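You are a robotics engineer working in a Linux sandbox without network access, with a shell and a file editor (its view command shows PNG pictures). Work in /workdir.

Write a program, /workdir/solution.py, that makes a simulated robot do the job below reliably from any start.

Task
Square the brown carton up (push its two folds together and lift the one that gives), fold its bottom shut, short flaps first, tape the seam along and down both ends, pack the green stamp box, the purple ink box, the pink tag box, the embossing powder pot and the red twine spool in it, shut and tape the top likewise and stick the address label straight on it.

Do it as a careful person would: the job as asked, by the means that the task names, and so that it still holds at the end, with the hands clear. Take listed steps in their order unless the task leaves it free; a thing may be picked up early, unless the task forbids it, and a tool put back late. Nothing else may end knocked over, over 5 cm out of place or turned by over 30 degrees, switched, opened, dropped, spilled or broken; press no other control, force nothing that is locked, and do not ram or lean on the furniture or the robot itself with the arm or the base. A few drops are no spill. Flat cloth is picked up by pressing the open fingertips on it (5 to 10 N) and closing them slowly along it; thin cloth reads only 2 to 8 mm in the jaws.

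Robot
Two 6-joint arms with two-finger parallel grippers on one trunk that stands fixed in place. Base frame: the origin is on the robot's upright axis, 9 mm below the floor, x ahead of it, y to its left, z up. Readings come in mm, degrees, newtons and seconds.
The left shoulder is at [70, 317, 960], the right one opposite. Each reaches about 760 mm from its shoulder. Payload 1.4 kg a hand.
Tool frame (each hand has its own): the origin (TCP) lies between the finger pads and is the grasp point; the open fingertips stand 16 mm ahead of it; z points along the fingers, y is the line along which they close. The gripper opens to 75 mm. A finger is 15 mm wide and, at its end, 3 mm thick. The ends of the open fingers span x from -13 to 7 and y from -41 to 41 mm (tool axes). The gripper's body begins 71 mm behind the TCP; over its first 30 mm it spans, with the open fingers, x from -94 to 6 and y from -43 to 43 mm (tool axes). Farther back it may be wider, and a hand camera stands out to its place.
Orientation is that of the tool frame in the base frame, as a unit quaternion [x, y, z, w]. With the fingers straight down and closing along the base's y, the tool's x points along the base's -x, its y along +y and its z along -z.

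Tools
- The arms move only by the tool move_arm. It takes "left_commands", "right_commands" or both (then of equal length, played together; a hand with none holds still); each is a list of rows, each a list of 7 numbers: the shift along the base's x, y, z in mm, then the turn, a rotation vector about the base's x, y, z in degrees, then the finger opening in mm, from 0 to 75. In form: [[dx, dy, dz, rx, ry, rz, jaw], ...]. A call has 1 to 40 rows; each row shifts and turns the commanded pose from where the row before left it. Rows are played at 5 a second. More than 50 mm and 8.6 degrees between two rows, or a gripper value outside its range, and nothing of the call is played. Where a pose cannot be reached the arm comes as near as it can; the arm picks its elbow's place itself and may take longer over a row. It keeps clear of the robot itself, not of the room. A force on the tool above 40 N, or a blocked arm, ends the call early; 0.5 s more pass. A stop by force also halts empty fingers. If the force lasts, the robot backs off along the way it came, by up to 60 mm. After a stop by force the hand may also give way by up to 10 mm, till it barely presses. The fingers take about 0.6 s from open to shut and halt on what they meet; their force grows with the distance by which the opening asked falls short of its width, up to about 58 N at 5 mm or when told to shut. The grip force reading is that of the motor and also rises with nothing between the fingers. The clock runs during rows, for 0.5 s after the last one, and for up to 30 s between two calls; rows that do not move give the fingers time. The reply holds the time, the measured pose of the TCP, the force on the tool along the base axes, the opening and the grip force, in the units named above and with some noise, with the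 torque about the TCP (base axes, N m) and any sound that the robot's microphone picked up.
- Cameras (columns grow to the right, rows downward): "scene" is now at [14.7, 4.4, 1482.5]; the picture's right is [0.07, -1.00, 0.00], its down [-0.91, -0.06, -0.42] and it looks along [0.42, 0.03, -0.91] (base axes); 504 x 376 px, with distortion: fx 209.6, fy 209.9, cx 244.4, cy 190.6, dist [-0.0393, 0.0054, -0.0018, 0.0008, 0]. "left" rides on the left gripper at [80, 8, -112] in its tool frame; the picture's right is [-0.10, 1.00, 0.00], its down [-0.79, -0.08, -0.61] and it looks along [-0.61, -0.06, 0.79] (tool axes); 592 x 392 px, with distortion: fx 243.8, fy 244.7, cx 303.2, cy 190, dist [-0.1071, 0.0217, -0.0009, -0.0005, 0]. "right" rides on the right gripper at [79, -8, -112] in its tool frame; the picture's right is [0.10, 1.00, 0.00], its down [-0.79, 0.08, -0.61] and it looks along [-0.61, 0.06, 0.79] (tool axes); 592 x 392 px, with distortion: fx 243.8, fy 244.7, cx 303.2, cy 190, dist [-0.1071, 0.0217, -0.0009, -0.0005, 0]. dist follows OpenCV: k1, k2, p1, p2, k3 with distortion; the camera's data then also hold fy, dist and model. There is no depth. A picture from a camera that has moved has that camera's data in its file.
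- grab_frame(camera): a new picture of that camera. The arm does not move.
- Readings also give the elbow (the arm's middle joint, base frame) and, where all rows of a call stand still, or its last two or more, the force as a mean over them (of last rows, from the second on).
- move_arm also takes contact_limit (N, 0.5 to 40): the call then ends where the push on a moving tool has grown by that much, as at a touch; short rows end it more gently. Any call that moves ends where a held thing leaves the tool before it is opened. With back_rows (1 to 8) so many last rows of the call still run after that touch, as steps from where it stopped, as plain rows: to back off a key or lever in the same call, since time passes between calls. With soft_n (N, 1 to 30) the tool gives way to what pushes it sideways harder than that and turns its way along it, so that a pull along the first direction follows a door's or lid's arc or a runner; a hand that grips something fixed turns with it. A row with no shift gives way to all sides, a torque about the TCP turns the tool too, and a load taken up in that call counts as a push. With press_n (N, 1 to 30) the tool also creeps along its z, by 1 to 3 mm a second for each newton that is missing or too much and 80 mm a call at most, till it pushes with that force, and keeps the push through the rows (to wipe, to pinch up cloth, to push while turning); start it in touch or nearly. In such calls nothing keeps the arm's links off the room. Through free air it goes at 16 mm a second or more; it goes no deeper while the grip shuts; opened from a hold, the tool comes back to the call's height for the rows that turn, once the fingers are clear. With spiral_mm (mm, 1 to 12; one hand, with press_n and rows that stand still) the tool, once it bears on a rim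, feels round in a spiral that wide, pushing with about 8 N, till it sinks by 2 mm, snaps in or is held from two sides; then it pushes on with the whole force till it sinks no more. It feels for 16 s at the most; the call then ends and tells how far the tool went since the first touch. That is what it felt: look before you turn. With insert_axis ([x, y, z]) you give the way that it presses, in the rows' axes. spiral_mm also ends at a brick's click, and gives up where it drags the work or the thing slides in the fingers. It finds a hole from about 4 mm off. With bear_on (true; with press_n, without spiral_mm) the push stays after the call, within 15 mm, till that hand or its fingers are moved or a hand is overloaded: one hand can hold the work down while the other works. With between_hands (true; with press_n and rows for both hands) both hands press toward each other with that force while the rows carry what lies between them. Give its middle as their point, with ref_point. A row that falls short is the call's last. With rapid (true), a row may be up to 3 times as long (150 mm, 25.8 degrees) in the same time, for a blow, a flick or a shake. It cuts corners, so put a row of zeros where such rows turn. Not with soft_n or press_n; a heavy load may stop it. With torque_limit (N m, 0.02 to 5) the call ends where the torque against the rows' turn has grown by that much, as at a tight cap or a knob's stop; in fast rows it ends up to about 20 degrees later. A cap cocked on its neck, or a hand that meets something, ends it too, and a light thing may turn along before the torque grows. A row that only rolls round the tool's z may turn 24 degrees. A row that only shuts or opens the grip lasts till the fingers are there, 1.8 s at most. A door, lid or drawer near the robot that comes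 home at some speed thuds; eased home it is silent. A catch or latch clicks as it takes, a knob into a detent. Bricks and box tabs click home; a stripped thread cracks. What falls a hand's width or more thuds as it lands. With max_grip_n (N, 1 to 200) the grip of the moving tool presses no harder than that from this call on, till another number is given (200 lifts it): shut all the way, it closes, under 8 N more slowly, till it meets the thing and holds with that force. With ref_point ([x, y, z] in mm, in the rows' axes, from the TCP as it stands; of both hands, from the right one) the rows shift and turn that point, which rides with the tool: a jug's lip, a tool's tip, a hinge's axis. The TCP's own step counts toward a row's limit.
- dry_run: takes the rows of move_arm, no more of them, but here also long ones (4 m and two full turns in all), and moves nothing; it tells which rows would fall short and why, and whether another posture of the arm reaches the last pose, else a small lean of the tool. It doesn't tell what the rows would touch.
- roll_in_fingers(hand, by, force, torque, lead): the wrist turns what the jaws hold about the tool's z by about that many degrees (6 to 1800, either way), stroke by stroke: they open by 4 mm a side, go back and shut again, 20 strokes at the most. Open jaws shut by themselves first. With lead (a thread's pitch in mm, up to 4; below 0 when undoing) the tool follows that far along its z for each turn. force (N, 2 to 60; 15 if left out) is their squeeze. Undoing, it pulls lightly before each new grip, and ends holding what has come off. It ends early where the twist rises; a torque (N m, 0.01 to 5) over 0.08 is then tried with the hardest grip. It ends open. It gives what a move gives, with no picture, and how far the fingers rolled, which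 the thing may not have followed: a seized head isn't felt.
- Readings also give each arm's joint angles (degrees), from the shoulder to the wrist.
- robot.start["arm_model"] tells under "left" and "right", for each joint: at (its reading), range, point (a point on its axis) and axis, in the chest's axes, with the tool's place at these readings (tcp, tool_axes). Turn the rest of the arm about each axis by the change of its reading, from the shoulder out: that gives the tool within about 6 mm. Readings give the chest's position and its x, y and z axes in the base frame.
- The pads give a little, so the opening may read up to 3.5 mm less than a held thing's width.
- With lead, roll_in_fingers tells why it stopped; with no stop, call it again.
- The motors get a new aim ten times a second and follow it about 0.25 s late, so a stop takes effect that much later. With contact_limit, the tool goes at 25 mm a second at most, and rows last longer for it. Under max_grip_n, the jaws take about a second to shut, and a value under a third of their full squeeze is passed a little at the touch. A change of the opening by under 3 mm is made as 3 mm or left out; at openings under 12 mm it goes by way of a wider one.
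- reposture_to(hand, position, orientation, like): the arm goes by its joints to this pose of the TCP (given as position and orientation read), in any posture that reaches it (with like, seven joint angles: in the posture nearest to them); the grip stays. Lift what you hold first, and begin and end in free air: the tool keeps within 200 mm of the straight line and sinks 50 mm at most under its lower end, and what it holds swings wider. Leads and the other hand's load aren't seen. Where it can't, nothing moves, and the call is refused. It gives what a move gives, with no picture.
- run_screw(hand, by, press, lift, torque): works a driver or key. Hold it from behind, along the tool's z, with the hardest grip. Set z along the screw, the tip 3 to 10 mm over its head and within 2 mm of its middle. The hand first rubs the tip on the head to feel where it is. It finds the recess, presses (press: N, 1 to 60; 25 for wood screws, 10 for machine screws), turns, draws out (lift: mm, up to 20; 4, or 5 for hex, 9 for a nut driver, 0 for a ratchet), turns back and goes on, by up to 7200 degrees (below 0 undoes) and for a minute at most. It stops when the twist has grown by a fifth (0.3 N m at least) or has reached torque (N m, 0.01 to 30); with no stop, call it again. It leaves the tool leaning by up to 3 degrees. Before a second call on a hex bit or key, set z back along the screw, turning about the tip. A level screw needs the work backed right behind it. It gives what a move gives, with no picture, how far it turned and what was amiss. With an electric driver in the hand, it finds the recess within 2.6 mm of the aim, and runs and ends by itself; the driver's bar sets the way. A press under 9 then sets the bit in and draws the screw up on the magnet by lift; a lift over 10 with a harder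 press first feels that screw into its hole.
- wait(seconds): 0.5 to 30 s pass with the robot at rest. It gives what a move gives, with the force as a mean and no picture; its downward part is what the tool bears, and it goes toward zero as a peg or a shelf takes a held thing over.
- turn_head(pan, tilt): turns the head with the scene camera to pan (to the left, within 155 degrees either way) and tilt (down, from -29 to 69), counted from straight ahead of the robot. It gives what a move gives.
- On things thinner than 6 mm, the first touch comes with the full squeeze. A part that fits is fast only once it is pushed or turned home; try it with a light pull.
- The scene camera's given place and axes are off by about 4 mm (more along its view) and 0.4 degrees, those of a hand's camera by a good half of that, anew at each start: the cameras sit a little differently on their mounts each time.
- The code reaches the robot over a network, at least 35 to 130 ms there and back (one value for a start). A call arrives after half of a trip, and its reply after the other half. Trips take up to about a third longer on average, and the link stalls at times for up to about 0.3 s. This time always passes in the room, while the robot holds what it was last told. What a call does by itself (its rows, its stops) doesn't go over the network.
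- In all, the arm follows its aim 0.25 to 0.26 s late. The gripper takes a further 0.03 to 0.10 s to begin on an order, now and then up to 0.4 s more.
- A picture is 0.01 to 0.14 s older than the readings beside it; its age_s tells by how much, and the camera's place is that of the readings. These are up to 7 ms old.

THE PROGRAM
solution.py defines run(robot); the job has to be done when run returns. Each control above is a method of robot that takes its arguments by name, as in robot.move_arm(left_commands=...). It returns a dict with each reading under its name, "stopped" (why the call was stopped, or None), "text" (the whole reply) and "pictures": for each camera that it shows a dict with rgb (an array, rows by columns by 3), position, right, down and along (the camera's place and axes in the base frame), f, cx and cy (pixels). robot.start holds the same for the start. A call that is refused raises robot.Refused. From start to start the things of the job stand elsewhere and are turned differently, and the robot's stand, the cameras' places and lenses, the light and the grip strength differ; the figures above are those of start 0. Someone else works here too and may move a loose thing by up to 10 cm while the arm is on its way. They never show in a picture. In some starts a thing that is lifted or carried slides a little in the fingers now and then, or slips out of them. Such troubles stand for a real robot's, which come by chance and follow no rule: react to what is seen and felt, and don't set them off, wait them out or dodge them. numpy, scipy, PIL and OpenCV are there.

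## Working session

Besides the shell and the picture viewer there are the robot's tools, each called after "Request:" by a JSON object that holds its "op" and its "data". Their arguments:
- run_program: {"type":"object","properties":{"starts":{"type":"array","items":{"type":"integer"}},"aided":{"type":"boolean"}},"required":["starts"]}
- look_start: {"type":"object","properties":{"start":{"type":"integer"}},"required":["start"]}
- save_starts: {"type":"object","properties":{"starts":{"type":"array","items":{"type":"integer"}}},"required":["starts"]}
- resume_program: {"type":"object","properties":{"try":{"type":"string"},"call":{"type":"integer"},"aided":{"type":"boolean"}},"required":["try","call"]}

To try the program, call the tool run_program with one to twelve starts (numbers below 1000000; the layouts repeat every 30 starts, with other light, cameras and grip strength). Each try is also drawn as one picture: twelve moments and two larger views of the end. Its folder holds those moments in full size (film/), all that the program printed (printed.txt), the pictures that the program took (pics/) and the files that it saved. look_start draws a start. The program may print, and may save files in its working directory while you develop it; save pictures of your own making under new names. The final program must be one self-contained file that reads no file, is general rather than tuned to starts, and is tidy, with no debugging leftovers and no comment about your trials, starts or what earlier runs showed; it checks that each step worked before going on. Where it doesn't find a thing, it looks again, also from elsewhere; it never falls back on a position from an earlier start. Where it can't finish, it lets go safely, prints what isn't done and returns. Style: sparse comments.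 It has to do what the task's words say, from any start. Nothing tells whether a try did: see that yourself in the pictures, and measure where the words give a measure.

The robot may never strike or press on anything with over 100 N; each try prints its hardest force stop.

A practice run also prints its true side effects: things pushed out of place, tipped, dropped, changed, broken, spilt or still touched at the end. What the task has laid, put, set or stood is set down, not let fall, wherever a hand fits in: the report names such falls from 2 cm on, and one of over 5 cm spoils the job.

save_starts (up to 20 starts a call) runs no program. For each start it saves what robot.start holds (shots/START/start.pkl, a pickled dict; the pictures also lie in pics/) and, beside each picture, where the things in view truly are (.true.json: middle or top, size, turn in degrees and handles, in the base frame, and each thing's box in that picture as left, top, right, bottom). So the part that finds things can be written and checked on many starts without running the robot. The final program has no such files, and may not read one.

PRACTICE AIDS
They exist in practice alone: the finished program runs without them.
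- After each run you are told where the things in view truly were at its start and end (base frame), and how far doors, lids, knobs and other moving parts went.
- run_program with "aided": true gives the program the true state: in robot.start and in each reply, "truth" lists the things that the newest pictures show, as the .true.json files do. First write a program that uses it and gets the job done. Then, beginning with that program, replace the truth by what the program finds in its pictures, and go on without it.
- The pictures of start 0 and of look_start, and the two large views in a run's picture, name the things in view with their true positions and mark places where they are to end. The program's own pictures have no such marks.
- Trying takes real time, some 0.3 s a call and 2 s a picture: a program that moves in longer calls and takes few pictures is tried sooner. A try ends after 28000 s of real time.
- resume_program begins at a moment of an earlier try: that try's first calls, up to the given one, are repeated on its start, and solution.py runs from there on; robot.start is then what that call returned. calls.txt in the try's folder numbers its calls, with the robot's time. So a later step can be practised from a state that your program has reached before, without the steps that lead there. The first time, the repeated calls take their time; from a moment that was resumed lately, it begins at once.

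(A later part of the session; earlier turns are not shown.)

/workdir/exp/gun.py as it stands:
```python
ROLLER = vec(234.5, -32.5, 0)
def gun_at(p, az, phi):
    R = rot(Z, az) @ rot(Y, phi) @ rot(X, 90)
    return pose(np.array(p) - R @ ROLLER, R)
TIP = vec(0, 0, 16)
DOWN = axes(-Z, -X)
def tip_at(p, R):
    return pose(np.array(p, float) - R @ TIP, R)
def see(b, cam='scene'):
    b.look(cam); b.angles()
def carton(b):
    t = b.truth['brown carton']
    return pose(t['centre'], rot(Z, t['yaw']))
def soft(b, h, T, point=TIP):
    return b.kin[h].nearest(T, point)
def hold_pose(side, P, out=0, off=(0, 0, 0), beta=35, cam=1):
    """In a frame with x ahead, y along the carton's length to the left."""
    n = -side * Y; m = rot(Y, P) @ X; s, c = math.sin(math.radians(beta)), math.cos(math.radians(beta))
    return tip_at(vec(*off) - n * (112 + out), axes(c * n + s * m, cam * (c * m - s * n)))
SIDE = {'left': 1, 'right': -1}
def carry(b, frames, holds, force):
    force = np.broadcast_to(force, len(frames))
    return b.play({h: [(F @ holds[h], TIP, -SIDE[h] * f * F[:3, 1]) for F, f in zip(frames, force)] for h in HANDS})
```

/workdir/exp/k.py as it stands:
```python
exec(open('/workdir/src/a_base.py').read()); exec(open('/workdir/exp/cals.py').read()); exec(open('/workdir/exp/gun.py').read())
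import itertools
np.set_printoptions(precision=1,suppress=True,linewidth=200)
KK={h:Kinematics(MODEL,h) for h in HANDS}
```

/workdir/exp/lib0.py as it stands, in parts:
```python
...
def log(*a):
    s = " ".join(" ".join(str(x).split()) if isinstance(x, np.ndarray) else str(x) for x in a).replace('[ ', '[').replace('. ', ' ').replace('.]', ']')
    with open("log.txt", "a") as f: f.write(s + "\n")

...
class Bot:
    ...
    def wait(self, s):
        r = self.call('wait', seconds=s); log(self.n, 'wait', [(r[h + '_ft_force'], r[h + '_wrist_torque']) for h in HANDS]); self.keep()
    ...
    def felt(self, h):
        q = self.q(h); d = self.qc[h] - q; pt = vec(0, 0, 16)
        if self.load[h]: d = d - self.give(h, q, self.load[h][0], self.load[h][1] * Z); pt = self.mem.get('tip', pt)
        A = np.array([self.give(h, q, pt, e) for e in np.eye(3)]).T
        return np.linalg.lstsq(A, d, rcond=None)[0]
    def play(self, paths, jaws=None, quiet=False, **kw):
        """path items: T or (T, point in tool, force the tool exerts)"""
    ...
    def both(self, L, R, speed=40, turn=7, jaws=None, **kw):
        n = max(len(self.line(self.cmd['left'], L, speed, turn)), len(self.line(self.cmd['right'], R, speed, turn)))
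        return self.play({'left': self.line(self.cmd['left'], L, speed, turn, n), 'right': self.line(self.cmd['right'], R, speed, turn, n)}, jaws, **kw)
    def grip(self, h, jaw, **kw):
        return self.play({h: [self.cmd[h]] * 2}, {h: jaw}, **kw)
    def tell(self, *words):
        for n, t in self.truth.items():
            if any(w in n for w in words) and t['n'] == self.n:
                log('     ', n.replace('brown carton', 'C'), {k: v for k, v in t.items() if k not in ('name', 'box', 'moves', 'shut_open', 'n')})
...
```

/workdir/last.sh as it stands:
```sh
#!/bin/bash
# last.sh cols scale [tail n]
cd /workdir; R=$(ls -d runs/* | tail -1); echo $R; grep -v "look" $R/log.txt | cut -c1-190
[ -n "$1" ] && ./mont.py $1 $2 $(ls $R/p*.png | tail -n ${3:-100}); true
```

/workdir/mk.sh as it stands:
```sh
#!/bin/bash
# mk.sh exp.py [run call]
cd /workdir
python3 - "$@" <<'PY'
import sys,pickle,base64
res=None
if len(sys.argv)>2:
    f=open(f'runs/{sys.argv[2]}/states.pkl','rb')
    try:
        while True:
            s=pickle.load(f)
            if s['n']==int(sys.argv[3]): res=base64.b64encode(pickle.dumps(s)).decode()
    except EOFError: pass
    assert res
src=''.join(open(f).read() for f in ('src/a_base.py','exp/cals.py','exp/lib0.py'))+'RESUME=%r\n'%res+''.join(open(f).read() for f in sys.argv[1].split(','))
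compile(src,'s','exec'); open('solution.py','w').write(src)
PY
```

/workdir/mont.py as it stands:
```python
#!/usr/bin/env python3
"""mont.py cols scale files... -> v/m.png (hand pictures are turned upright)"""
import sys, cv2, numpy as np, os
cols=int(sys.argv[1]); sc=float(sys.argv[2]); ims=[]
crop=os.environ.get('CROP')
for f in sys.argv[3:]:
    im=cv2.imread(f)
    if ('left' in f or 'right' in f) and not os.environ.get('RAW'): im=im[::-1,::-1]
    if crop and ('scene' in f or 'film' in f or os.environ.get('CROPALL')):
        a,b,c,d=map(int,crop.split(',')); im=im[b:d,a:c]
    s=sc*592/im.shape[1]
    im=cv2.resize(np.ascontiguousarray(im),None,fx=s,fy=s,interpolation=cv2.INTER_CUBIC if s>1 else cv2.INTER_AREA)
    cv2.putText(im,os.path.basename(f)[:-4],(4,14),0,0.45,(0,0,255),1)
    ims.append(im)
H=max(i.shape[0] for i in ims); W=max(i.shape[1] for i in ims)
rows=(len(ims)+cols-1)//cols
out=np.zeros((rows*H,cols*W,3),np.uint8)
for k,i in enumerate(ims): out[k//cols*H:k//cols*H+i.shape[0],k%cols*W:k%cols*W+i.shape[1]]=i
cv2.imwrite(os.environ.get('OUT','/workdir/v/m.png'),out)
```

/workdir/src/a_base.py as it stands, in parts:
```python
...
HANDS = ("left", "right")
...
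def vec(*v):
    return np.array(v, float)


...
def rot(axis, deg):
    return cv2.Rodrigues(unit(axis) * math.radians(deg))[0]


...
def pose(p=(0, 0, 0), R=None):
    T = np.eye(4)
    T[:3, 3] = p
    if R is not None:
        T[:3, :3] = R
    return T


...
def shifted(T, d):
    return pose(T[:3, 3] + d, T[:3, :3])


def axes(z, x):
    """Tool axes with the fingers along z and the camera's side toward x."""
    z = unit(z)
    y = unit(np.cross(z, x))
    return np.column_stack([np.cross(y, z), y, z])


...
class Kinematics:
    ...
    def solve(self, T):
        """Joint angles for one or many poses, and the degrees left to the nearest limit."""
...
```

```bash
cd /workdir && cat > exp/e20.py <<'E'
def run(robot):
    b = Bot(robot, 9)
    A = pose((435, 21, 816.5), rot(Z, 2))
    off = (0, 0, 0)
    def at(F, P, out, up=0): return [soft(b, h, shifted(F @ hold_pose(SIDE[h], P, out, off, 30), up * Z)) for h in HANDS]
    b.both(*at(A, 50, 5, 30), speed=10, quiet=True)
    b.both(*at(A, 50, 30, 30), quiet=True); b.both(*at(A, 33, 20), speed=20, quiet=True); see(b)
    holds = {h: hold_pose(SIDE[h], 33, 0, off, 30) for h in HANDS}
    b.both(*at(A, 33, 0), speed=5, quiet=True)
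    carry(b, [A] * 4, holds, (2, 4, 6, 8)); see(b)
    def F(a): return pose((435 + a / 9, 21, 739 + 125 * math.sin(math.radians(a)) + 78 * math.cos(math.radians(a))), rot(Y, a))
    def roll(As, f=8): b.play({h: [(at(F(a), 33, 0)[i], TIP, -SIDE[h] * f * Y) for a in As] for i, h in enumerate(HANDS)})
    for a in (20, 45, 70, 90):
        roll(np.linspace(a - 20, a, 7)); see(b)
        t = b.truth['brown carton back wall']; log(t['centre'], t['axis'])
    B = F(90)
    b.play({h: [(at(B, 33, 0)[i], TIP, -SIDE[h] * f * Y - Z * min(f, 2)) for f in (7, 7, 7, 4, 2, 0)] for i, h in enumerate(HANDS)})
    b.both(*at(B, 25, 40), speed=10); see(b); see(b, 'right'); b.tell('wall')
E
./mk.sh exp/gun.py,exp/steps.py,exp/e20.py 021_start9 109 && OMP_NUM_THREADS=1 python3 fake.py 9 2>&1| tail -5
```

```text
(no output)
```

Request:
{"op": "resume_program", "data": {"try": "021_start9", "call": 109, "aided": true}}

```text
start 9: the program ran to its end; ended at 143 s after 19 calls; force stops 0; side effects: carton left top is still touched; picture: runs/025_start9/film.png
truly, at the start (base frame, mm): brown carton middle [471.0, 29.0, 742.0], turned -91.0 degrees; green stamp box middle [448.0, 426.0, 762.0], turned -21.0 degrees; brown carton inside top [426.0, 30.0, 819.0], turned -91.0 degrees; purple ink box middle [417.0, 344.0, 760.0], turned -21.0 degrees; pink tag box middle [385.0, 259.0, 758.0], turned -21.0 degrees; embossing powder pot middle [510.0, 358.0, 766.0], turned -21.0 degrees; red twine spool middle [476.0, 269.0, 767.0], turned -21.0 degrees; address label middle [432.0, -468.0, 816.0], turned -102.0 degrees; red tape gun middle [393.0, -287.0, 770.0], turned -11.0 degrees; label feeder middle [458.0, -474.0, 778.0], turned -102.0 degrees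; brown carton right bottom flap middle [382.0, -150.0, 745.0], turned to -0.0 degrees (shut 90.0, open 0.0); brown carton back bottom flap middle [379.0, -119.0, 752.0], turned to 0.0 degrees (shut 90.0, open 0.0); order goods board middle [449.0, 327.0, 746.0], turned -21.0 degrees; brown carton back wall middle [468.0, -121.0, 752.0], turned to 178.0 degrees (shut 90.0, open 0.0); brown carton back top flap middle [556.0, -123.0, 752.0], turned to 0.0 degrees (shut 90.0, open 0.0)
truly, at the end (base frame, mm): brown carton middle [412.0, 83.0, 747.0], turned -90.0 degrees; green stamp box middle [438.0, 447.0, 762.0], turned -17.0 degrees; brown carton inside top [375.0, 84.0, 828.0], turned -90.0 degrees; purple ink box middle [412.0, 363.0, 760.0], turned -17.0 degrees; pink tag box middle [385.0, 277.0, 758.0], turned -17.0 degrees; embossing powder pot middle [504.0, 383.0, 766.0], turned -17.0 degrees; red twine spool middle [476.0, 293.0, 767.0], turned -17.0 degrees; brown carton left wall middle [420.0, 175.0, 823.0], turned to 78.5 degrees (shut 90.0, open 0.0); brown carton left top flap middle [504.0, 175.0, 815.0], turned to 0.0 degrees (shut 90.0, open 0.0); brown carton right wall middle [418.0, -38.0, 822.0], turned to 78.5 degrees (shut 90.0, open 0.0); brown carton right top flap middle [503.0, -38.0, 815.0], turned to 1.3 degrees (shut 90.0, open 0.0); brown carton back wall middle [426.0, 54.0, 898.0], turned to 101.6 degrees (shut 90.0, open 0.0); brown carton back top flap middle [514.0, 53.0, 889.0], turned to 0.8 degrees (shut 90.0, open 0.0); brown carton left bottom flap middle [335.0, 176.0, 831.0], turned to 0.0 degrees (shut 90.0, open 0.0); brown carton right bottom flap middle [333.0, -38.0, 830.0], turned to -0.0 degrees (shut 90.0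, open 0.0); brown carton back bottom flap middle [337.0, 55.0, 906.0], turned to 0.3 degrees (shut 90.0, open 0.0)
truly, parts that move: brown carton right bottom flap turns from 90 (shut) to 0 (open) degrees: -0 at the start, -0 to -0 on the way, -0 at the end; brown carton back bottom flap turns from 90 (shut) to 0 (open) degrees: 0 at the start, 0 to 0.3 on the way, 0.3 at the end; brown carton back wall turns from 90 (shut) to 0 (open) degrees: 178 at the start, 90 to 178 on the way, 101.6 at the end; brown carton back top flap turns from 90 (shut) to 0 (open) degrees: 0 at the start, 0 to 0.8 on the way, 0.8 at the end; brown carton left wall turns from 90 (shut) to 0 (open) degrees: 90.1 at the start, 48.7 to 90.1 on the way, 78.5 at the end; brown carton right wall turns from 90 (shut) to 0 (open) degrees: 90 at the start, 48.7 to 90 on the way, 78.5 at the end; brown carton right top flap turns from 90 (shut) to 0 (open) degrees: -0 at the start, -0 to 1.9 on the way, 1.3 at the end; brown carton left bottom flap turns from 90 (shut) to 0 (open) degrees: 0 at the start, 0 to 0 on the way, 0 at the end
```

```bash
cd /workdir && ./last.sh 3 1 6
```

```text
runs/025_start9
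       BB=0 BT=0 BW=93 FT=1 LB=0 LT=0 LW=86 RB=0 RT=0 RW=86 ([435.0, 26.0, 742.0], -87.0, 0)
115 t130 l [421 143 822] err [-2.8 -3.6 1.1] [-0.1 0.1 -1.1] F [0 8 -3] push [0.6 -7.4 0.1] w 75.0 
115 t130 r [431 -104 823] err [-1.2 1 2.2] [0.3 0 0.6] F [0 -6 -1] push [0.9 8.7 -0.5] w 75.0 
       BB=0 BT=0 BW=90 FB=0 FT=1 LB=0 LT=0 LW=89 RB=0 RT=0 RW=89 ([434.0, 27.0, 742.0], -87.0, 0)
117 t132 l [429 142 862] err [-3.5 -5.1 0.5] [-0.5 -0.1 -1.2] F [-0 6 -2] push [-1.1 -5.6 1 ] w 75.0 
117 t132 r [433 -105 860] err [0.4 -0.5 -1.9] [-0.3 0.1 -0.2] F [-1 -6 -2] push [-1 7 0.9] w 75.0 
       BB=0 BT=0 BW=92 FB=1 FT=1 LB=0 LT=0 LW=87 RB=0 RT=0 RW=87 ([427.0, 29.0, 742.0], -88.0, 0)
[427.0, 23.0, 896.0] [-1.0, -0.04, 0.0]
119 t135 l [433 136 898] err [-5.2 -11.3 7.9] [-2.2 -0.5 -1.7] F [-7 4 -1] push [-0 -5.4 -0.4] w 75.0 
119 t135 r [444 -99 899] err [5.4 5.5 8.4] [0.7 -3.2 1.1] F [-4 -5 -0] push [-1.4 6.4 -0.3] w 75.0 
       BB=0 BT=0 BW=116 LB=0 LT=0 LW=63 RB=0 RT=0 RW=63 ([414.0, 72.0, 757.0], -83.0, 7)
[424.0, 22.0, 902.0] [-0.99, -0.11, 0.03]
121 t137 l [442 124 909] err [-2.5 -23.2 17.8] [-5.5 -0.7 -1.2] F [-0 2 1] push [-0.2 -2.1 -1.2] w 75.0 
121 t137 r [441 -86 901] err [-3.7 18.5 10 ] [3.5 -0.9 2.1] F [-4 -2 -1] push [0 2.8 0.2] w 75.0 
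       BT=0 BW=127 FT=1 LB=0 LT=1 LW=52 RB=0 RT=1 RW=52 ([413.0, 66.0, 778.0], -90.0, 20)
[413.0, 22.0, 925.0] [-1.0, 0.01, 0.01]
123 t139 l [457 121 904] err [8.5 -25.7 33.1] [-7.3 -3.3 0.6] F [-4 1 4] push [-1.5 -3.4 -4.3] w 74.9 
123 t139 r [448 -87 884] err [-1 17.4 13.6] [4.1 -1.1 0.5] F [-9 -2 1] push [-0.2 3.5 -0.9] w 75.0 
       BT=0 BW=131 FT=4 LT=0 LW=48 RB=0 RT=1 RW=48 ([413.0, 77.0, 780.0], -91.0, 19)
[423.0, 20.0, 921.0] [-1.0, 0.04, 0.09]
125 t141 l [458 130 900] err [8.9 -16.7 29.4] [-6.1 -2.7 1.4] F [-7 -4 5] push [-1.8 2.3 -5.4] w 74.9 
125 t141 r [451 -106 868] err [1.7 -1.5 -2.8] [-0.4 -0.1 0.2] F [7 -1 -1] push [0.3 0.4 0.3] w 75.0 
126 t142 l [458 166 907] err [10 -21 35.4] [-7 -2.3 1.9] F [1 -3 8] push [-1.4 2.7 -7 ] w 74.7 
126 t142 r [448 -145 870] err [-0.1 0.1 -1.2] [-0.1 0.6 0 ] F [10 -2 -2] push [0.4 -0 0 ] w 75.0 
       BB=0 BT=0 BW=101 LB=0 LT=0 LW=78 RB=0 RT=1 RW=78 ([412.0, 83.0, 747.0], -90.0, 5)
       BB=0 BT=0 BW=101 LB=0 LT=0 LW=78 RB=0 RT=1 RW=78 ([412.0, 83.0, 747.0], -90.0, 5)
      C back wall {'centre': [426.0, 54.0, 898.0], 'axis': [-1.0, 0.01, 0.09], 'pivot': [425.0, -51.0, 896.0], 'now': 101.6}
      C left wall {'centre': [420.0, 175.0, 823.0], 'axis': [-1.0, 0.01, 0.09], 'pivot': [426.0, 159.0, 895.0], 'now': 78.5}
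      C right wall {'centre': [418.0, -38.0, 822.0], 'axis': [-1.0, 0.01, 0.09], 'pivot': [411.0, -22.0, 749.0], 'now': 78.5}
```

View /workdir/v/m.png

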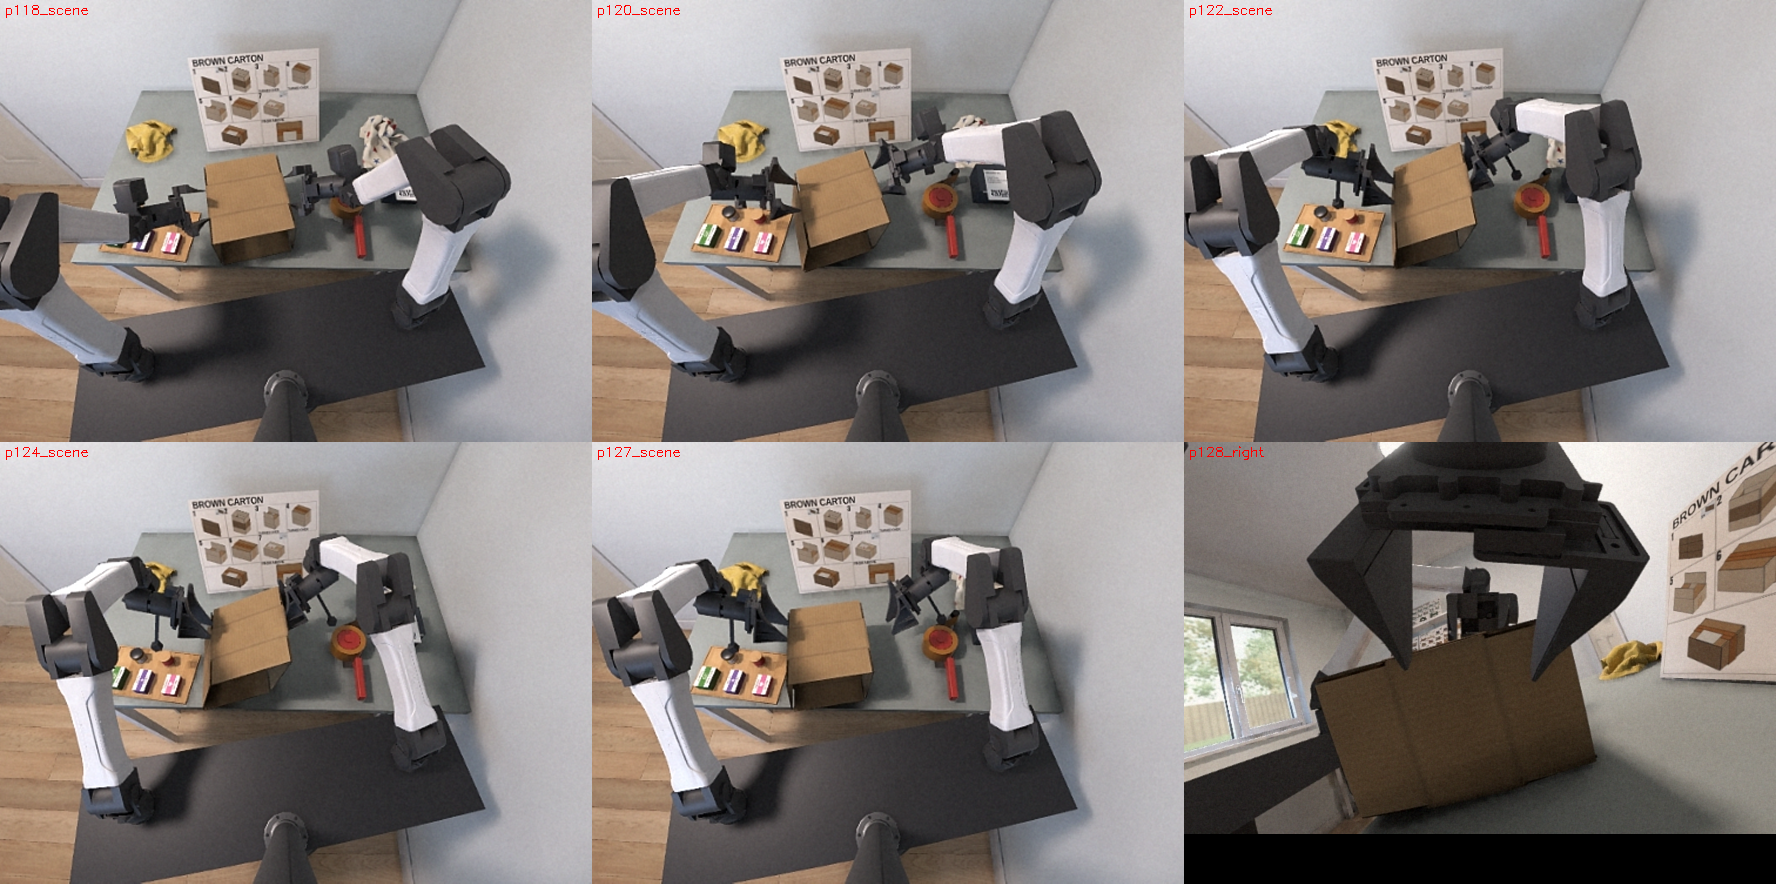

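```bash
cd /workdir && cat > exp/e20.py <<'E'
def run(robot):
    b = Bot(robot, 9); see(b)
    def at(F, P, out, beta, up=0): return [soft(b, h, shifted(F @ hold_pose(SIDE[h], P, out, (0, 0, 0), beta), up * Z)) for h in HANDS]
    A = pose((510, 67, 816.5), rot(Z, 2))
    b.both(*at(A, 70, 50, 50, 130), jaws={'left': 40, 'right': 40}, quiet=True)
    for P, beta in ((60, 30), (30, 30), (45, 30), (90, 50), (60, 15), (30, 45), (30, 30)):
        b.both(*at(A, P, 15, beta), speed=20, quiet=True)
        T = at(A, P, 0, beta)
        def sq(fz): b.play({h: [(shifted(T[i], z * Z), TIP, -SIDE[h] * f * Y) for f, z in fz] for i, h in enumerate(HANDS)}, quiet=True)
        b.both(*T, speed=5, quiet=True)
        sq(((2, 0), (4, 0), (6, 0), (6, 0), (6, 6), (6, 12), (6, 18)))
        log('P', P, beta, [b.at(h)[2, :3] * 100 for h in HANDS], [b.felt(h) for h in HANDS]); see(b)
        sq(((6, 12), (6, 6), (6, 0), (4, 0), (2, 0), (0, 0)))
E
./mk.sh exp/gun.py,exp/steps.py,exp/e20.py 015_start9 46 && OMP_NUM_THREADS=1 python3 fake.py 9 2>&1| tail -5
```

```text
(no output)
```

Request:
{"op": "resume_program", "data": {"try": "015_start9", "call": 46, "aided": true}}

```text
start 9: the program ran to its end; ended at 123 s after 37 calls; force stops 0; side effects: carton right is still touched; picture: runs/026_start9/film.png
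truly, at the start (base frame, mm): brown carton middle [471.0, 29.0, 742.0], turned -91.0 degrees; green stamp box middle [448.0, 426.0, 762.0], turned -21.0 degrees; brown carton inside top [426.0, 30.0, 819.0], turned -91.0 degrees; purple ink box middle [417.0, 344.0, 760.0], turned -21.0 degrees; pink tag box middle [385.0, 259.0, 758.0], turned -21.0 degrees; embossing powder pot middle [510.0, 358.0, 766.0], turned -21.0 degrees; red twine spool middle [476.0, 269.0, 767.0], turned -21.0 degrees; address label middle [432.0, -468.0, 816.0], turned -102.0 degrees; red tape gun middle [393.0, -287.0, 770.0], turned -11.0 degrees; label feeder middle [458.0, -474.0, 778.0], turned -102.0 degrees; brown carton right bottom flap middle [382.0, -150.0, 745.0], turned to -0.0 degrees (shut 90.0, open 0.0); brown carton back bottom flap middle [379.0, -119.0, 752.0], turned to 0.0 degrees (shut 90.0, open 0.0); order goods board middle [449.0, 327.0, 746.0], turned -21.0 degrees; brown carton back wall middle [468.0, -121.0, 752.0], turned to 178.0 degrees (shut 90.0, open 0.0); brown carton back top flap middle [556.0, -123.0, 752.0], turned to 0.0 degrees (shut 90.0, open 0.0)
truly, at the end (base frame, mm): brown carton middle [512.0, 74.0, 742.0], turned -87.0 degrees; green stamp box middle [438.0, 444.0, 762.0], turned -17.0 degrees; brown carton inside top [467.0, 71.0, 819.0], turned -87.0 degrees; purple ink box middle [412.0, 360.0, 760.0], turned -17.0 degrees; pink tag box middle [386.0, 274.0, 758.0], turned -17.0 degrees; embossing powder pot middle [504.0, 380.0, 766.0], turned -17.0 degrees; brown carton right wall middle [518.0, -34.0, 819.0], turned to 89.3 degrees (shut 90.0, open 0.0); brown carton left wall middle [505.0, 179.0, 819.0], turned to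 89.3 degrees (shut 90.0, open 0.0); brown carton left bottom flap middle [421.0, 173.0, 819.0], turned to 1.3 degrees (shut 90.0, open 0.0); brown carton right bottom flap middle [433.0, -38.0, 819.0], turned to 1.3 degrees (shut 90.0, open 0.0); brown carton right top flap middle [603.0, -29.0, 819.0], turned to -0.0 degrees (shut 90.0, open 0.0); brown carton left top flap middle [590.0, 184.0, 819.0], turned to 0.0 degrees (shut 90.0, open 0.0); brown carton back wall middle [512.0, 72.0, 896.0], turned to 90.7 degrees (shut 90.0, open 0.0); brown carton back bottom flap middle [423.0, 67.0, 896.0], turned to 0.7 degrees (shut 90.0, open 0.0); brown carton back top flap middle [601.0, 77.0, 896.0], turned to 0.0 degrees (shut 90.0, open 0.0); brown carton front bottom flap middle [423.0, 68.0, 743.0], turned to 0.4 degrees (shut 90.0, open 0.0)
truly, parts that move: brown carton right bottom flap turns from 90 (shut) to 0 (open) degrees: -0 at the start, -0 to 11.9 on the way, 1.3 at the end; brown carton back bottom flap turns from 90 (shut) to 0 (open) degrees: 0 at the start, 0 to 0.7 on the way, 0.7 at the end; brown carton back wall turns from 90 (shut) to 0 (open) degrees: 178 at the start, 45 to 178 on the way, 90.7 at the end; brown carton back top flap turns from 90 (shut) to 0 (open) degrees: 0 at the start, 0 to 0 on the way, 0 at the end; brown carton left wall turns from 90 (shut) to 0 (open) degrees: 2 at the start, 2 to 135 on the way, 89.3 at the end; brown carton front bottom flap turns from 90 (shut) to 0 (open) degrees: 0 at the start, 0 to 0.4 on the way, 0.4 at the end; brown carton left bottom flap turns from 90 (shut) to 0 (open) degrees: 0 at the start, 0 to 11.1 on the way, 1.3 at the end; brown carton left top flap turns from 90 (shut) to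 0 (open) degrees: 0 at the start, 0 to 0 on the way, 0 at the end
```

```bash
cd /workdir && ./last.sh
```

```text
runs/026_start9
       BB=0 BT=0 BW=93 LB=0 LW=86 RB=0 RT=0 RW=86 ([510.0, 72.0, 742.0], -88.0, 0)
P 60 30 [array([-75.7,  49.9, -42.2]), array([-74.9, -50.1, -43.3])] [array([-1.5, -4 ,  0.7]), array([-0.6,  4.8,  0.7])]
       BB=0 BT=0 BW=93 LB=0 LT=0 LW=86 RB=0 RT=0 RW=86 ([513.0, 79.0, 743.0], -85.0, 0)
P 30 30 [array([-44.6,  85.9, -25.1]), array([-43.7, -86.4, -25.2])] [array([-1 , -4.1,  0.9]), array([-0.2,  5.4,  0.3])]
       BB=0 BT=0 BW=91 FB=0 LB=0 LT=0 LW=88 RB=0 RT=0 RW=88 ([510.0, 76.0, 753.0], -84.0, 1)
P 45 30 [array([-61.8,  70.6, -34.5]), array([-61.5, -70.5, -35.3])] [array([-1.4, -4 ,  0.4]), array([-0.4,  5.1,  0.4])]
       BB=0 BT=0 BW=93 LB=0 LT=0 LW=86 RB=0 RT=0 RW=86 ([512.0, 78.0, 743.0], -84.0, 0)
P 90 50 [array([-64.8,   0.1, -76.1]), array([-65.2,   0.6, -75.8])] [array([-0.6, -5 ,  1.6]), array([0.1, 4.8, 0.7])]
       BT=0 BW=91 LB=0 LT=0 LW=88 RB=0 RT=0 RW=88 ([509.0, 79.0, 750.0], -86.0, 1)
P 60 15 [array([-85.3,  47.5, -21.8]), array([-83.5, -50.3, -22.2])] [array([-0.5, -3.6,  1 ]), array([0.1, 5.3, 0.3])]
       BB=0 BT=0 BW=90 LB=0 LT=0 LW=89 RB=0 RT=0 RW=89 ([509.0, 75.0, 755.0], -86.0, 1)
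P 30 45 [array([-36.1,  86.3, -35.2]), array([-35.7, -86.6, -35.1])] [array([-0.2, -5.1, -0 ]), array([0.3,  5.7, -0.2])]
       BB=0 BT=0 BW=90 FB=0 LB=11 LT=0 LW=89 RB=11 RT=0 RW=89 ([503.0, 72.0, 749.0], -87.0, 4)
P 30 30 [array([-44.7,  85.9, -24.9]), array([-44 , -86.1, -25.4])] [array([-0.5, -5 , -0 ]), array([-0.7,  4.9,  0.4])]
       BB=0 BT=0 BW=90 FB=0 LB=1 LT=0 LW=89 RB=1 RT=0 RW=89 ([509.0, 74.0, 753.0], -86.0, 1)
```

```bash
cd /workdir
cat > /tmp/s.py <<'E'
exec(open('/workdir/exp/k.py').read())
zt=739
def level(side,az,cam,dip=14): 
    R=rot(Z,-side*az); return R@axes(rot(Y,dip)@X, cam*side*Y)
for x0,y0,yw in((400,0,0),(450,0,0),(520,0,0),(450,-100,0),(450,-100,-10),(470,200,0),(470,200,20),(450,0,30)):
  for cam in(1,-1):
    out=[]
    for az in (45,55,65,75):
      m=[]
      for dx,z in((-38,90),(0,170),(-55,125),(10,92)):
        A=pose((x0,y0,zt),rot(Z,yw))
        m.append(min(KK[h].solve(A@tip_at((dx,SIDE[h]*110,z),level(SIDE[h],az,cam)))[1] for h in HANDS))
      out.append(np.round(m).astype(int))
    print(x0,y0,yw,cam,*out)
E
python3 /tmp/s.py
```

```text
400 0 0 1 [-35   7 -28 -18] [-30   9 -23 -12] [-16  10  -8   1] [-2 -3 -1 -3]
400 0 0 -1 [-17  17  -9  -2] [-3 24  5 10] [15 28 19 25] [19 19 20 19]
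450 0 0 1 [-18  18 -11  -4] [-12  17  -5   2] [1 9 8 9] [-3 -5 -3 -5]
450 0 0 -1 [-2 27  4  9] [10 36 15 20] [25 28 28 28] [19 19 19 19]
520 0 0 1 [ 0 21  6 11] [ 7 15 12 15] [8 8 9 7] [-5 -6 -5 -6]
520 0 0 -1 [13 36 17 23] [24 38 28 33] [28 28 28 28] [19 19 19 19]
450 -100 0 1 [-18  14  -9  -3] [-3  4  2  4] [-19 -15 -21 -15] [-61 -54 -59 -52]
450 -100 0 -1 [ 1 26  6 11] [ 8 23 12 17] [15 16 14 16] [12 12 12 12]
450 -100 -10 1 [-38   6 -32 -18] [-27   9 -19  -8] [-5  4  3  4] [-17 -16 -17 -16]
450 -100 -10 -1 [-11  19  -3   2] [ 6 26 14 17] [22 23 22 23] [15 15 15 16]
470 200 0 1 [ -7  -2 -10  -1] [-38 -27 -45 -25] [-40 -53 -34 -56] [-12 -19 -10 -20]
470 200 0 -1 [15 20 17 21] [13 14 12 14] [13 12 13 12] [ 6 -7  2  2]
470 200 20 1 [-39   5 -34 -17] [-21  10 -12  -3] [-6 -5 -6 -4] [-38 -34 -41 -33]
470 200 20 -1 [-5 20  4  7] [15 27 16 24] [18 19 17 19] [13 13 12 13]
450 0 30 1 [-6 -3 -8 -4] [-34 -26 -39 -25] [-45 -55 -41 -58] [-27 -20 -16 -22]
450 0 30 -1 [-24   8 -10 -18] [-27   8 -16 -18] [-24  11 -15 -13] [-25 -30 -27 -33]
```

```bash
cd /workdir && cat >> exp/steps.py <<'E'
def level(h, az=66, dip=12, roll=0):
    s = SIDE[h]
    return rot(Z, -s * az) @ axes(rot(Y, dip) @ X, -s * Y) @ rot(Z, -s * roll)
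def roll_over(b, A, grip, edge, back, force=5, jaw=0, rolls=(0, 0), down=0, stops=(20, 45, 70, 90)):
    """A: frame on the table under the middle, x ahead. grip (x, z); edge x of the far edge."""
    def at(p, out, roll): return [soft(b, h, A @ tip_at(vec(p[0], SIDE[h] * (110 + out), p[2]), level(h, roll=roll))) for h in HANDS]
    def P(a): return vec(edge - back * a / 90, 0, 0) + rot(Y, a) @ vec(grip[0] - edge, 0, grip[1])
    def R(a): return np.interp(a, (0, 90), rolls)
    def sq(af, dn=0): b.play({h: [(at(P(a), 0, R(a))[i], TIP, -SIDE[h] * f * A[:3, 1] - dn * Z * f / force) for a, f in af] for i, h in enumerate(HANDS)})
    b.both(*at(P(0) + 30 * Z, 40, R(0)), jaws={'left': jaw, 'right': jaw}, quiet=True); b.both(*at(P(0), 15, R(0)), speed=20, quiet=True)
    b.both(*at(P(0), 0, R(0)), speed=5, quiet=True)
    sq([(0, f) for f in np.linspace(0, force, 4)]); see(b); a0 = 0
    for a in stops:
        sq([(x, force) for x in np.linspace(a0, a, 2 + (a - a0) // 4)], down); see(b); a0 = a
    sq([(90, f) for f in np.linspace(force, 0, 4)], down)
    b.both(*at(P(90), 40, R(90)), speed=10, quiet=True); see(b)
E
cat > exp/e20.py <<'E'
def run(robot):
    b = Bot(robot, 9); see(b)
    A = pose((510, 67, 739), rot(Z, 2))
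    b.both(*[A @ tip_at((-40, SIDE[h] * 170, 220), level(h)) for h in HANDS], quiet=True)
    roll_over(b, A, (-36, 88), 125, 260); b.tell('wall')
E
./mk.sh exp/gun.py,exp/steps.py,exp/e20.py 015_start9 46 && OMP_NUM_THREADS=1 python3 fake.py 9 2>&1| tail -5
```

```text
(no output)
```

```bash
cd /workdir && sed -i 's|return vec(edge - back \* a / 90, 0, 0)|return vec(edge - back * min(1, a / 50), 0, 0)|' exp/steps.py && sed -i 's/stops=(20, 45, 70, 90)/stops=(20, 50, 70, 90)/' exp/steps.py && ./mk.sh exp/gun.py,exp/steps.py,exp/e20.py 015_start9 46 && OMP_NUM_THREADS=1 python3 fake.py 9 2>&1| tail -5
```

```text
(no output)
```

Request:
{"op": "resume_program", "data": {"try": "015_start9", "call": 46, "aided": true}}

```text
start 9: the program ran to its end; ended at 89 s after 18 calls; force stops 0; side effects: none; picture: runs/027_start9/film.png
truly, at the start (base frame, mm): brown carton middle [471.0, 29.0, 742.0], turned -91.0 degrees; green stamp box middle [448.0, 426.0, 762.0], turned -21.0 degrees; brown carton inside top [426.0, 30.0, 819.0], turned -91.0 degrees; purple ink box middle [417.0, 344.0, 760.0], turned -21.0 degrees; pink tag box middle [385.0, 259.0, 758.0], turned -21.0 degrees; embossing powder pot middle [510.0, 358.0, 766.0], turned -21.0 degrees; red twine spool middle [476.0, 269.0, 767.0], turned -21.0 degrees; address label middle [432.0, -468.0, 816.0], turned -102.0 degrees; red tape gun middle [393.0, -287.0, 770.0], turned -11.0 degrees; label feeder middle [458.0, -474.0, 778.0], turned -102.0 degrees; brown carton right bottom flap middle [382.0, -150.0, 745.0], turned to -0.0 degrees (shut 90.0, open 0.0); brown carton back bottom flap middle [379.0, -119.0, 752.0], turned to 0.0 degrees (shut 90.0, open 0.0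); order goods board middle [449.0, 327.0, 746.0], turned -21.0 degrees; brown carton back wall middle [468.0, -121.0, 752.0], turned to 178.0 degrees (shut 90.0, open 0.0); brown carton back top flap middle [556.0, -123.0, 752.0], turned to 0.0 degrees (shut 90.0, open 0.0)
truly, at the end (base frame, mm): brown carton middle [372.0, 73.0, 867.0], turned -87.0 degrees; green stamp box middle [438.0, 444.0, 762.0], turned -17.0 degrees; brown carton inside top [449.0, 77.0, 912.0], turned -87.0 degrees; purple ink box middle [412.0, 360.0, 760.0], turned -17.0 degrees; pink tag box middle [386.0, 274.0, 758.0], turned -17.0 degrees; embossing powder pot middle [504.0, 380.0, 766.0], turned -17.0 degrees; red twine spool middle [476.0, 289.0, 767.0], turned -17.0 degrees; address label middle [432.0, -468.0, 816.0], turned -102.0 degrees; brown carton left wall middle [444.0, 179.0, 867.0], turned to 86.5 degrees (shut 90.0, open 0.0); brown carton right wall middle [454.0, -34.0, 867.0], turned to 86.5 degrees (shut 90.0, open 0.0); brown carton left bottom flap middle [444.0, 179.0, 952.0], turned to -0.0 degrees (shut 90.0, open 0.0); brown carton right bottom flap middle [454.0, -34.0, 952.0], turned to -0.0 degrees (shut 90.0, open 0.0); brown carton right top flap middle [454.0, -34.0, 782.0], turned to -0.0 degrees (shut 90.0, open 0.0); brown carton left top flap middle [444.0, 179.0, 782.0], turned to 0.0 degrees (shut 90.0, open 0.0); brown carton back wall middle [526.0, 72.0, 867.0], turned to 93.5 degrees (shut 90.0, open 0.0); brown carton back bottom flap middle [526.0, 72.0, 956.0], turned to 0.0 degrees (shut 90.0, open 0.0)
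truly, parts that move: brown carton right bottom flap turns from 90 (shut) to 0 (open) degrees: -0 at the start, -0 to -0 on the way, -0 at the end; brown carton back bottom flap turns from 90 (shut) to 0 (open) degrees: 0 at the start, 0 to 0 on the way, 0 at the end; brown carton back wall turns from 90 (shut) to 0 (open) degrees: 178 at the start, 93.3 to 178 on the way, 93.5 at the end; brown carton back top flap turns from 90 (shut) to 0 (open) degrees: 0 at the start, 0 to 0 on the way, 0 at the end; brown carton right wall turns from 90 (shut) to 0 (open) degrees: 86.2 at the start, 86.1 to 86.7 on the way, 86.5 at the end; brown carton right top flap turns from 90 (shut) to 0 (open) degrees: -0 at the start, -0 to -0 on the way, -0 at the end; brown carton left wall turns from 90 (shut) to 0 (open) degrees: 86.2 at the start, 86.1 to 86.7 on the way, 86.5 at the end; brown carton left bottom flap turns from 90 (shut) to 0 (open) degrees: -0 at the start, -0 to -0 on the way, -0 at the end
```

```bash
cd /workdir && ./last.sh
```

```text
runs/027_start9
       BB=0 BT=0 BW=93 LB=0 LW=86 RB=0 RT=0 RW=86 ([510.0, 72.0, 742.0], -88.0, 0)
52 t77 l [463 188 831] err [0.1 -1.4 1 ] [-0.2 -0.4 -0.4] F [0 4 0] push [-0.4 -4 -0.7] w 0.0 
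52 t77 r [472 -60 832] err [-0.2 -1.2 1.6] [0.1 -0.2 0 ] F [-4 -4 1] push [0.2 6 -0.6] w 0.0 
       BB=0 BW=93 FB=0 LB=0 LT=0 LW=86 RB=0 RT=0 RW=86 ([511.0, 79.0, 742.0], -88.0, 0)
54 t79 l [398 186 878] err [-0.9 -1.8 -2 ] [0.2 0.5 -0.4] F [3 4 -4] push [0.8 -3.6 1.8] w 0.0 
54 t79 r [408 -63 876] err [0.4 -2.4 -4.3] [-0.3 0.7 0.1] F [3 -5 -2] push [0.6 6.8 0.6] w 0.0 
       BB=0 BW=93 LB=0 LT=0 LW=86 RB=0 RT=0 RW=86 ([417.0, 74.0, 780.0], -88.0, 17)
56 t82 l [329 184 920] err [0.4 -1.1 -1.8] [-0 0.2 -0.3] F [2 4 -1] push [-0.6 -2.7 0.6] w 0.0 
56 t82 r [340 -65 920] err [2.8 -2 -2.3] [-0.3 0.4 -0.2] F [2 -4 3] push [0.5 7.2 0.6] w 0.0 
       BB=0 BW=93 LB=0 LT=0 LW=86 RB=0 RT=0 RW=86 ([306.0, 67.0, 828.0], -87.0, 42)
58 t84 l [391 187 928] err [-1.2 -0.2 4.6] [-0.8 -0.4 -1 ] F [-3 3 2] push [1 -5.5 -1.2] w 0.0 
58 t84 r [401 -62 924] err [0.8 -0.8 0.2] [0.1 -0.1 -0.5] F [-2 -5 1] push [-0.4 5.4 -0.4] w 0.0 
       BB=0 BW=93 LB=0 LT=0 LW=86 RB=0 RT=0 RW=86 ([338.0, 70.0, 852.0], -87.0, 61)
60 t86 l [453 189 911] err [0.4 0.1 7.6] [-0.5 -1.6 -0.9] F [-6 4 4] push [0.1 -5 -2 ] w 0.0 
60 t86 r [462 -59 908] err [1.5 0.2 4.5] [0.3 -0.6 -0.3] F [-4 -6 2] push [-0.5 5.1 -0.7] w 0.0 
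       BB=0 BW=93 LB=0 LT=0 LW=86 RB=0 RT=0 RW=86 ([375.0, 71.0, 868.0], -86.0, 86)
62 t87 l [454 190 904] err [1.2 1 0.6] [0.1 -0.3 0.2] F [0 1 1] push [-0.1 -0.3 -0.2] w 0.0 
62 t87 r [462 -62 902] err [1 -3.2 -1 ] [-0.2 0.4 -0.4] F [-5 -1 2] push [0.5 1.9 0.5] w 0.0 
       BB=0 BW=93 LB=0 LT=0 LW=86 RB=0 RT=0 RW=86 ([372.0, 73.0, 867.0], -87.0, 90)
      C back wall {'centre': [526.0, 72.0, 867.0], 'axis': [0.0, 0.0, 1.0], 'pivot': [529.0, -33.0, 867.0], 'now': 93.5}
      C left wall {'centre': [444.0, 179.0, 867.0], 'axis': [0.0, 0.0, 1.0], 'pivot': [519.0, 177.0, 867.0], 'now': 86.5}
      C right wall {'centre': [454.0, -34.0, 867.0], 'axis': [0.0, 0.0, 1.0], 'pivot': [379.0, -32.0, 867.0], 'now': 86.5}
```

```bash
cd /workdir
cat > exp/e21.py <<'E'
def run(robot):
    b = Bot(robot, 9)
    A = pose((449, 70, 916), rot(Z, 3))
    def short(h, th, r=55, off=0, lean=15):
        s = SIDE[h]; t = math.radians(th); o = 4 + off
        p = vec(0, s * (104 - r * math.sin(t) + o * math.cos(t)), -3 + r * math.cos(t) + o * math.sin(t))
        return soft(b, h, A @ tip_at(p, rot(X, -s * lean) @ DOWN))
    def go(th, **kw): b.both(*[short(h, th, **kw) for h in HANDS], quiet=True)
    def arc(a0, a1): b.play({h: [short(h, a) for a in np.linspace(a0, a1, 2 + int(abs(a1 - a0) / 12))] for h in HANDS})
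    go(0, off=30); go(0, off=8); see(b)
    a0 = 0
    for a in (60, 90, 120, 145, 165):
        arc(a0, a); see(b); a0 = max(0, a - 85); arc(a, a0); see(b)
    b.wait(10); see(b); see(b, 'left')
    b.both(*[A @ tip_at((0, SIDE[h] * 150, 120), DOWN) for h in HANDS], quiet=True); see(b)
E
./mk.sh exp/gun.py,exp/steps.py,exp/e21.py 027_start9 64 && OMP_NUM_THREADS=1 python3 fake.py 9 2>&1| tail -5
```

```text
UNREACHABLE left [443.6 172.2 997. ] [13.1 42.  42.9 92.7 84.5 20.5] 5.495563162356376 0
```

```bash
cd /workdir && sed -i 's|rot(X, -s \* lean) @ DOWN|rot(X, -s * lean) @ rot(Y, -20) @ DOWN|; s|120), DOWN)|120), rot(Y, -30) @ DOWN)|' exp/e21.py && ./mk.sh exp/gun.py,exp/steps.py,exp/e21.py 027_start9 64 && OMP_NUM_THREADS=1 python3 fake.py 9 2>&1| tail -5
```

```text
(no output)
```

Request:
{"op": "resume_program", "data": {"try": "027_start9", "call": 64, "aided": true}}

```text
start 9: the program ran to its end; ended at 129 s after 28 calls; force stops 0; side effects: none; picture: runs/028_start9/film.png
truly, at the start (base frame, mm): brown carton middle [471.0, 29.0, 742.0], turned -91.0 degrees; green stamp box middle [448.0, 426.0, 762.0], turned -21.0 degrees; brown carton inside top [426.0, 30.0, 819.0], turned -91.0 degrees; purple ink box middle [417.0, 344.0, 760.0], turned -21.0 degrees; pink tag box middle [385.0, 259.0, 758.0], turned -21.0 degrees; embossing powder pot middle [510.0, 358.0, 766.0], turned -21.0 degrees; red twine spool middle [476.0, 269.0, 767.0], turned -21.0 degrees; address label middle [432.0, -468.0, 816.0], turned -102.0 degrees; red tape gun middle [393.0, -287.0, 770.0], turned -11.0 degrees; label feeder middle [458.0, -474.0, 778.0], turned -102.0 degrees; brown carton right bottom flap middle [382.0, -150.0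, 745.0], turned to -0.0 degrees (shut 90.0, open 0.0); brown carton back bottom flap middle [379.0, -119.0, 752.0], turned to 0.0 degrees (shut 90.0, open 0.0); order goods board middle [449.0, 327.0, 746.0], turned -21.0 degrees; brown carton back wall middle [468.0, -121.0, 752.0], turned to 178.0 degrees (shut 90.0, open 0.0); brown carton back top flap middle [556.0, -123.0, 752.0], turned to 0.0 degrees (shut 90.0, open 0.0)
truly, at the end (base frame, mm): brown carton middle [376.0, 78.0, 867.0], turned -88.0 degrees; green stamp box middle [438.0, 444.0, 762.0], turned -17.0 degrees; brown carton inside top [452.0, 81.0, 912.0], turned -88.0 degrees; purple ink box middle [412.0, 360.0, 760.0], turned -17.0 degrees; pink tag box middle [386.0, 274.0, 758.0], turned -17.0 degrees; embossing powder pot middle [504.0, 380.0, 766.0], turned -17.0 degrees; red twine spool middle [476.0, 289.0, 767.0], turned -17.0 degrees; brown carton right bottom flap middle [457.0, 7.0, 926.0], turned to 70.9 degrees (shut 90.0, open 0.0); brown carton left bottom flap middle [448.0, 148.0, 924.0], turned to 75.4 degrees (shut 90.0, open 0.0); brown carton front bottom flap middle [376.0, 78.0, 956.0], turned to 1.0 degrees (shut 90.0, open 0.0); brown carton right wall middle [457.0, -29.0, 867.0], turned to 87.6 degrees (shut 90.0, open 0.0); brown carton left wall middle [448.0, 184.0, 867.0], turned to 87.6 degrees (shut 90.0, open 0.0); brown carton back bottom flap middle [530.0, 78.0, 956.0], turned to -1.4 degrees (shut 90.0, open 0.0); brown carton back wall middle [529.0, 78.0, 867.0], turned to 92.4 degrees (shut 90.0, open 0.0); brown carton right top flap middle [456.0, -29.0, 782.0], turned to -0.0 degrees (shut 90.0, open 0.0); brown carton left top flap middle [448.0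, 184.0, 782.0], turned to 0.0 degrees (shut 90.0, open 0.0)
truly, parts that move: brown carton right bottom flap turns from 90 (shut) to 0 (open) degrees: -0 at the start, -0 to 136 on the way, 70.9 at the end; brown carton back bottom flap turns from 90 (shut) to 0 (open) degrees: 0 at the start, -1.4 to 0 on the way, -1.4 at the end; brown carton back wall turns from 90 (shut) to 0 (open) degrees: 178 at the start, 92.4 to 178 on the way, 92.4 at the end; brown carton back top flap turns from 90 (shut) to 0 (open) degrees: 0 at the start, 0 to 0 on the way, 0 at the end; brown carton right wall turns from 90 (shut) to 0 (open) degrees: 86.2 at the start, 86.1 to 87.6 on the way, 87.6 at the end; brown carton right top flap turns from 90 (shut) to 0 (open) degrees: -0 at the start, -0 to -0 on the way, -0 at the end; brown carton left wall turns from 90 (shut) to 0 (open) degrees: 86.2 at the start, 86.1 to 87.6 on the way, 87.6 at the end; brown carton left bottom flap turns from 90 (shut) to 0 (open) degrees: -0 at the start, -0 to 119.5 on the way, 75.4 at the end
```

```bash
cd /workdir && ./last.sh 3 1 6
```

```text
runs/028_start9
       BB=0 BW=93 FB=0 LB=0 LW=86 RB=0 RT=0 RW=86 ([372.0, 73.0, 867.0], -87.0, 90)
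68 t94 l [442 150 968] err [1.3 17.7 9.5] [3.4 -0.9 1.3] F [4 4 6] push [1.9 -4.8 -5 ] w 0.0 
68 t94 r [453 -12 970] err [5.8 -19.5 11.9] [-2.6 -1.7 -1.4] F [-1 -5 4] push [0.6 4.7 -4.3] w 0.0 
       BB=0 BW=93 FB=0 LB=38 LT=0 LW=86 RB=35 RW=86 ([374.0, 77.0, 867.0], -87.0, 90)
70 t96 l [441 180 981] err [3 -1.4 -1.4] [0.2 -0 0 ] F [1 -2 1] push [-0.4 0.1 1 ] w 0.0 
70 t96 r [449 -40 980] err [-0.6 1.7 -2.9] [-0.3 0.5 -0.1] F [5 4 2] push [0 -0.1 0.8] w 0.0 
       BB=0 BW=93 FB=0 LB=16 LW=86 RB=15 RT=0 RW=86 ([373.0, 77.0, 867.0], -87.0, 90)
72 t99 l [447 130 945] err [6 7.8 13.7] [1.1 -2.1 0.9] F [5 2 7] push [1.4 -3.1 -5.3] w 0.0 
72 t99 r [453 9 949] err [6.9 -8.2 17.4] [-0.4 -2.4 -0.7] F [-1 -2 6] push [0.8 3.4 -5 ] w 0.0 
       BB=-1 BW=93 FB=-1 LB=73 LT=0 LW=86 RB=70 RW=86 ([378.0, 75.0, 867.0], -87.0, 90)
74 t101 l [441 175 982] err [2.6 -1.3 -0.7] [0.2 0.1 0.1] F [2 -0 -0] push [-0.1 -0.1 0.7] w 0.0 
74 t101 r [449 -36 981] err [0.3 0.9 -2.1] [-0.2 0.2 -0.2] F [8 4 3] push [-0.2 -0.3 0.7] w 0.0 
       BB=-1 BW=93 FB=-1 LB=35 LW=86 RB=34 RT=0 RW=86 ([373.0, 75.0, 867.0], -86.0, 90)
76 t104 l [446 126 917] err [5.6 -1.7 14 ] [-0.5 -1.6 0.3] F [3 -1 6] push [1.5 -1.5 -4.7] w 0.0 
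76 t104 r [452 12 919] err [5.1 0.6 15.3] [0.9 -1.9 -0.2] F [5 4 5] push [0.8 1.9 -4.1] w 0.0 
       BB=-1 BW=92 FB=-1 LB=104 LT=0 LW=87 RB=103 RW=87 ([379.0, 74.0, 867.0], -87.0, 90)
78 t107 l [440 148 971] err [0.3 -0.9 -4.1] [0.3 0.4 0.2] F [-0 -1 -3] push [-0.6 0.3 1.7] w 0.0 
78 t107 r [448 -9 973] err [0.8 1.2 -1.5] [-0 0 -0] F [2 1 -0] push [-0.2 -0.3 0.5] w 0.0 
       BB=-1 BW=92 FB=-1 LB=53 LT=0 LW=87 RB=52 RW=87 ([376.0, 74.0, 867.0], -87.0, 90)
80 t109 l [447 129 902] err [7.5 -13.4 16.8] [-2.7 -1.8 -0.6] F [3 -3 6] push [1.6 0.5 -4.5] w 0.0 
80 t109 r [451 11 903] err [3.5 14 18.3] [3.3 -1.8 0.7] F [2 4 4] push [1 -0.2 -3.6] w 0.0 
       BB=-1 BW=92 FB=-1 LB=119 LT=0 LW=87 RB=117 RW=87 ([378.0, 74.0, 867.0], -87.0, 90)
82 t112 l [441 129 955] err [0.9 -3 -3.2] [-0.3 0.3 -0.3] F [1 -0 -1] push [-0.4 0.8 1.5] w 0.0 
82 t112 r [445 11 957] err [-1.9 3.1 -1.2] [0.5 0.2 0.3] F [-3 -2 -2] push [-0 -0.8 0.5] w 0.0 
       BB=-1 BW=92 FB=0 LB=65 LT=0 LW=87 RB=65 RW=87 ([375.0, 74.0, 867.0], -87.0, 90)
84 t114 l [449 136 902] err [10.1 -23.7 26.8] [-5.2 -2.9 -0.5] F [6 -6 9] push [2.3 1.5 -6.9] w 0.0 
84 t114 r [454 -1 894] err [5.3 19.3 18.7] [4.5 -2 0.9] F [6 6 3] push [1 -1.6 -3.2] w 0.0 
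       BB=-1 BW=92 FB=1 LB=119 LW=87 RB=136 RT=0 RW=87 ([378.0, 77.0, 870.0], -86.0, 90)
86 t117 l [443 123 938] err [2.7 -1.5 -2.7] [-0.2 0.1 -0.2] F [0 0 -2] push [-0.5 0.7 1.4] w 0.0 
86 t117 r [446 16 942] err [0 0.2 1.4] [0.8 -0.2 0.2] F [-7 -7 -3] push [-0.1 -0.5 -0.4] w 0.0 
       BB=-1 BW=92 FB=1 LB=83 LT=0 LW=87 RB=79 RW=87 ([376.0, 78.0, 867.0], -88.0, 90)
88 wait [([0.8, 0.4, -0.3], [-0.06, -0.02, -0.03]), ([-1.8, -1.9, -1.2], [0.05, -0.02, 0.04])]
       BB=-1 BW=92 FB=1 LB=83 LT=0 LW=87 RB=79 RW=87 ([376.0, 78.0, 867.0], -88.0, 90)
       BB=-1 BW=92 FB=1 FT=0 LB=83 LW=87 RB=79 RT=0 RW=87 ([376.0, 78.0, 867.0], -88.0, 90)
       BB=-1 BW=92 FB=1 FT=0 LB=75 LW=87 RB=70 RT=0 RW=87 ([376.0, 78.0, 867.0], -88.0, 90)
```

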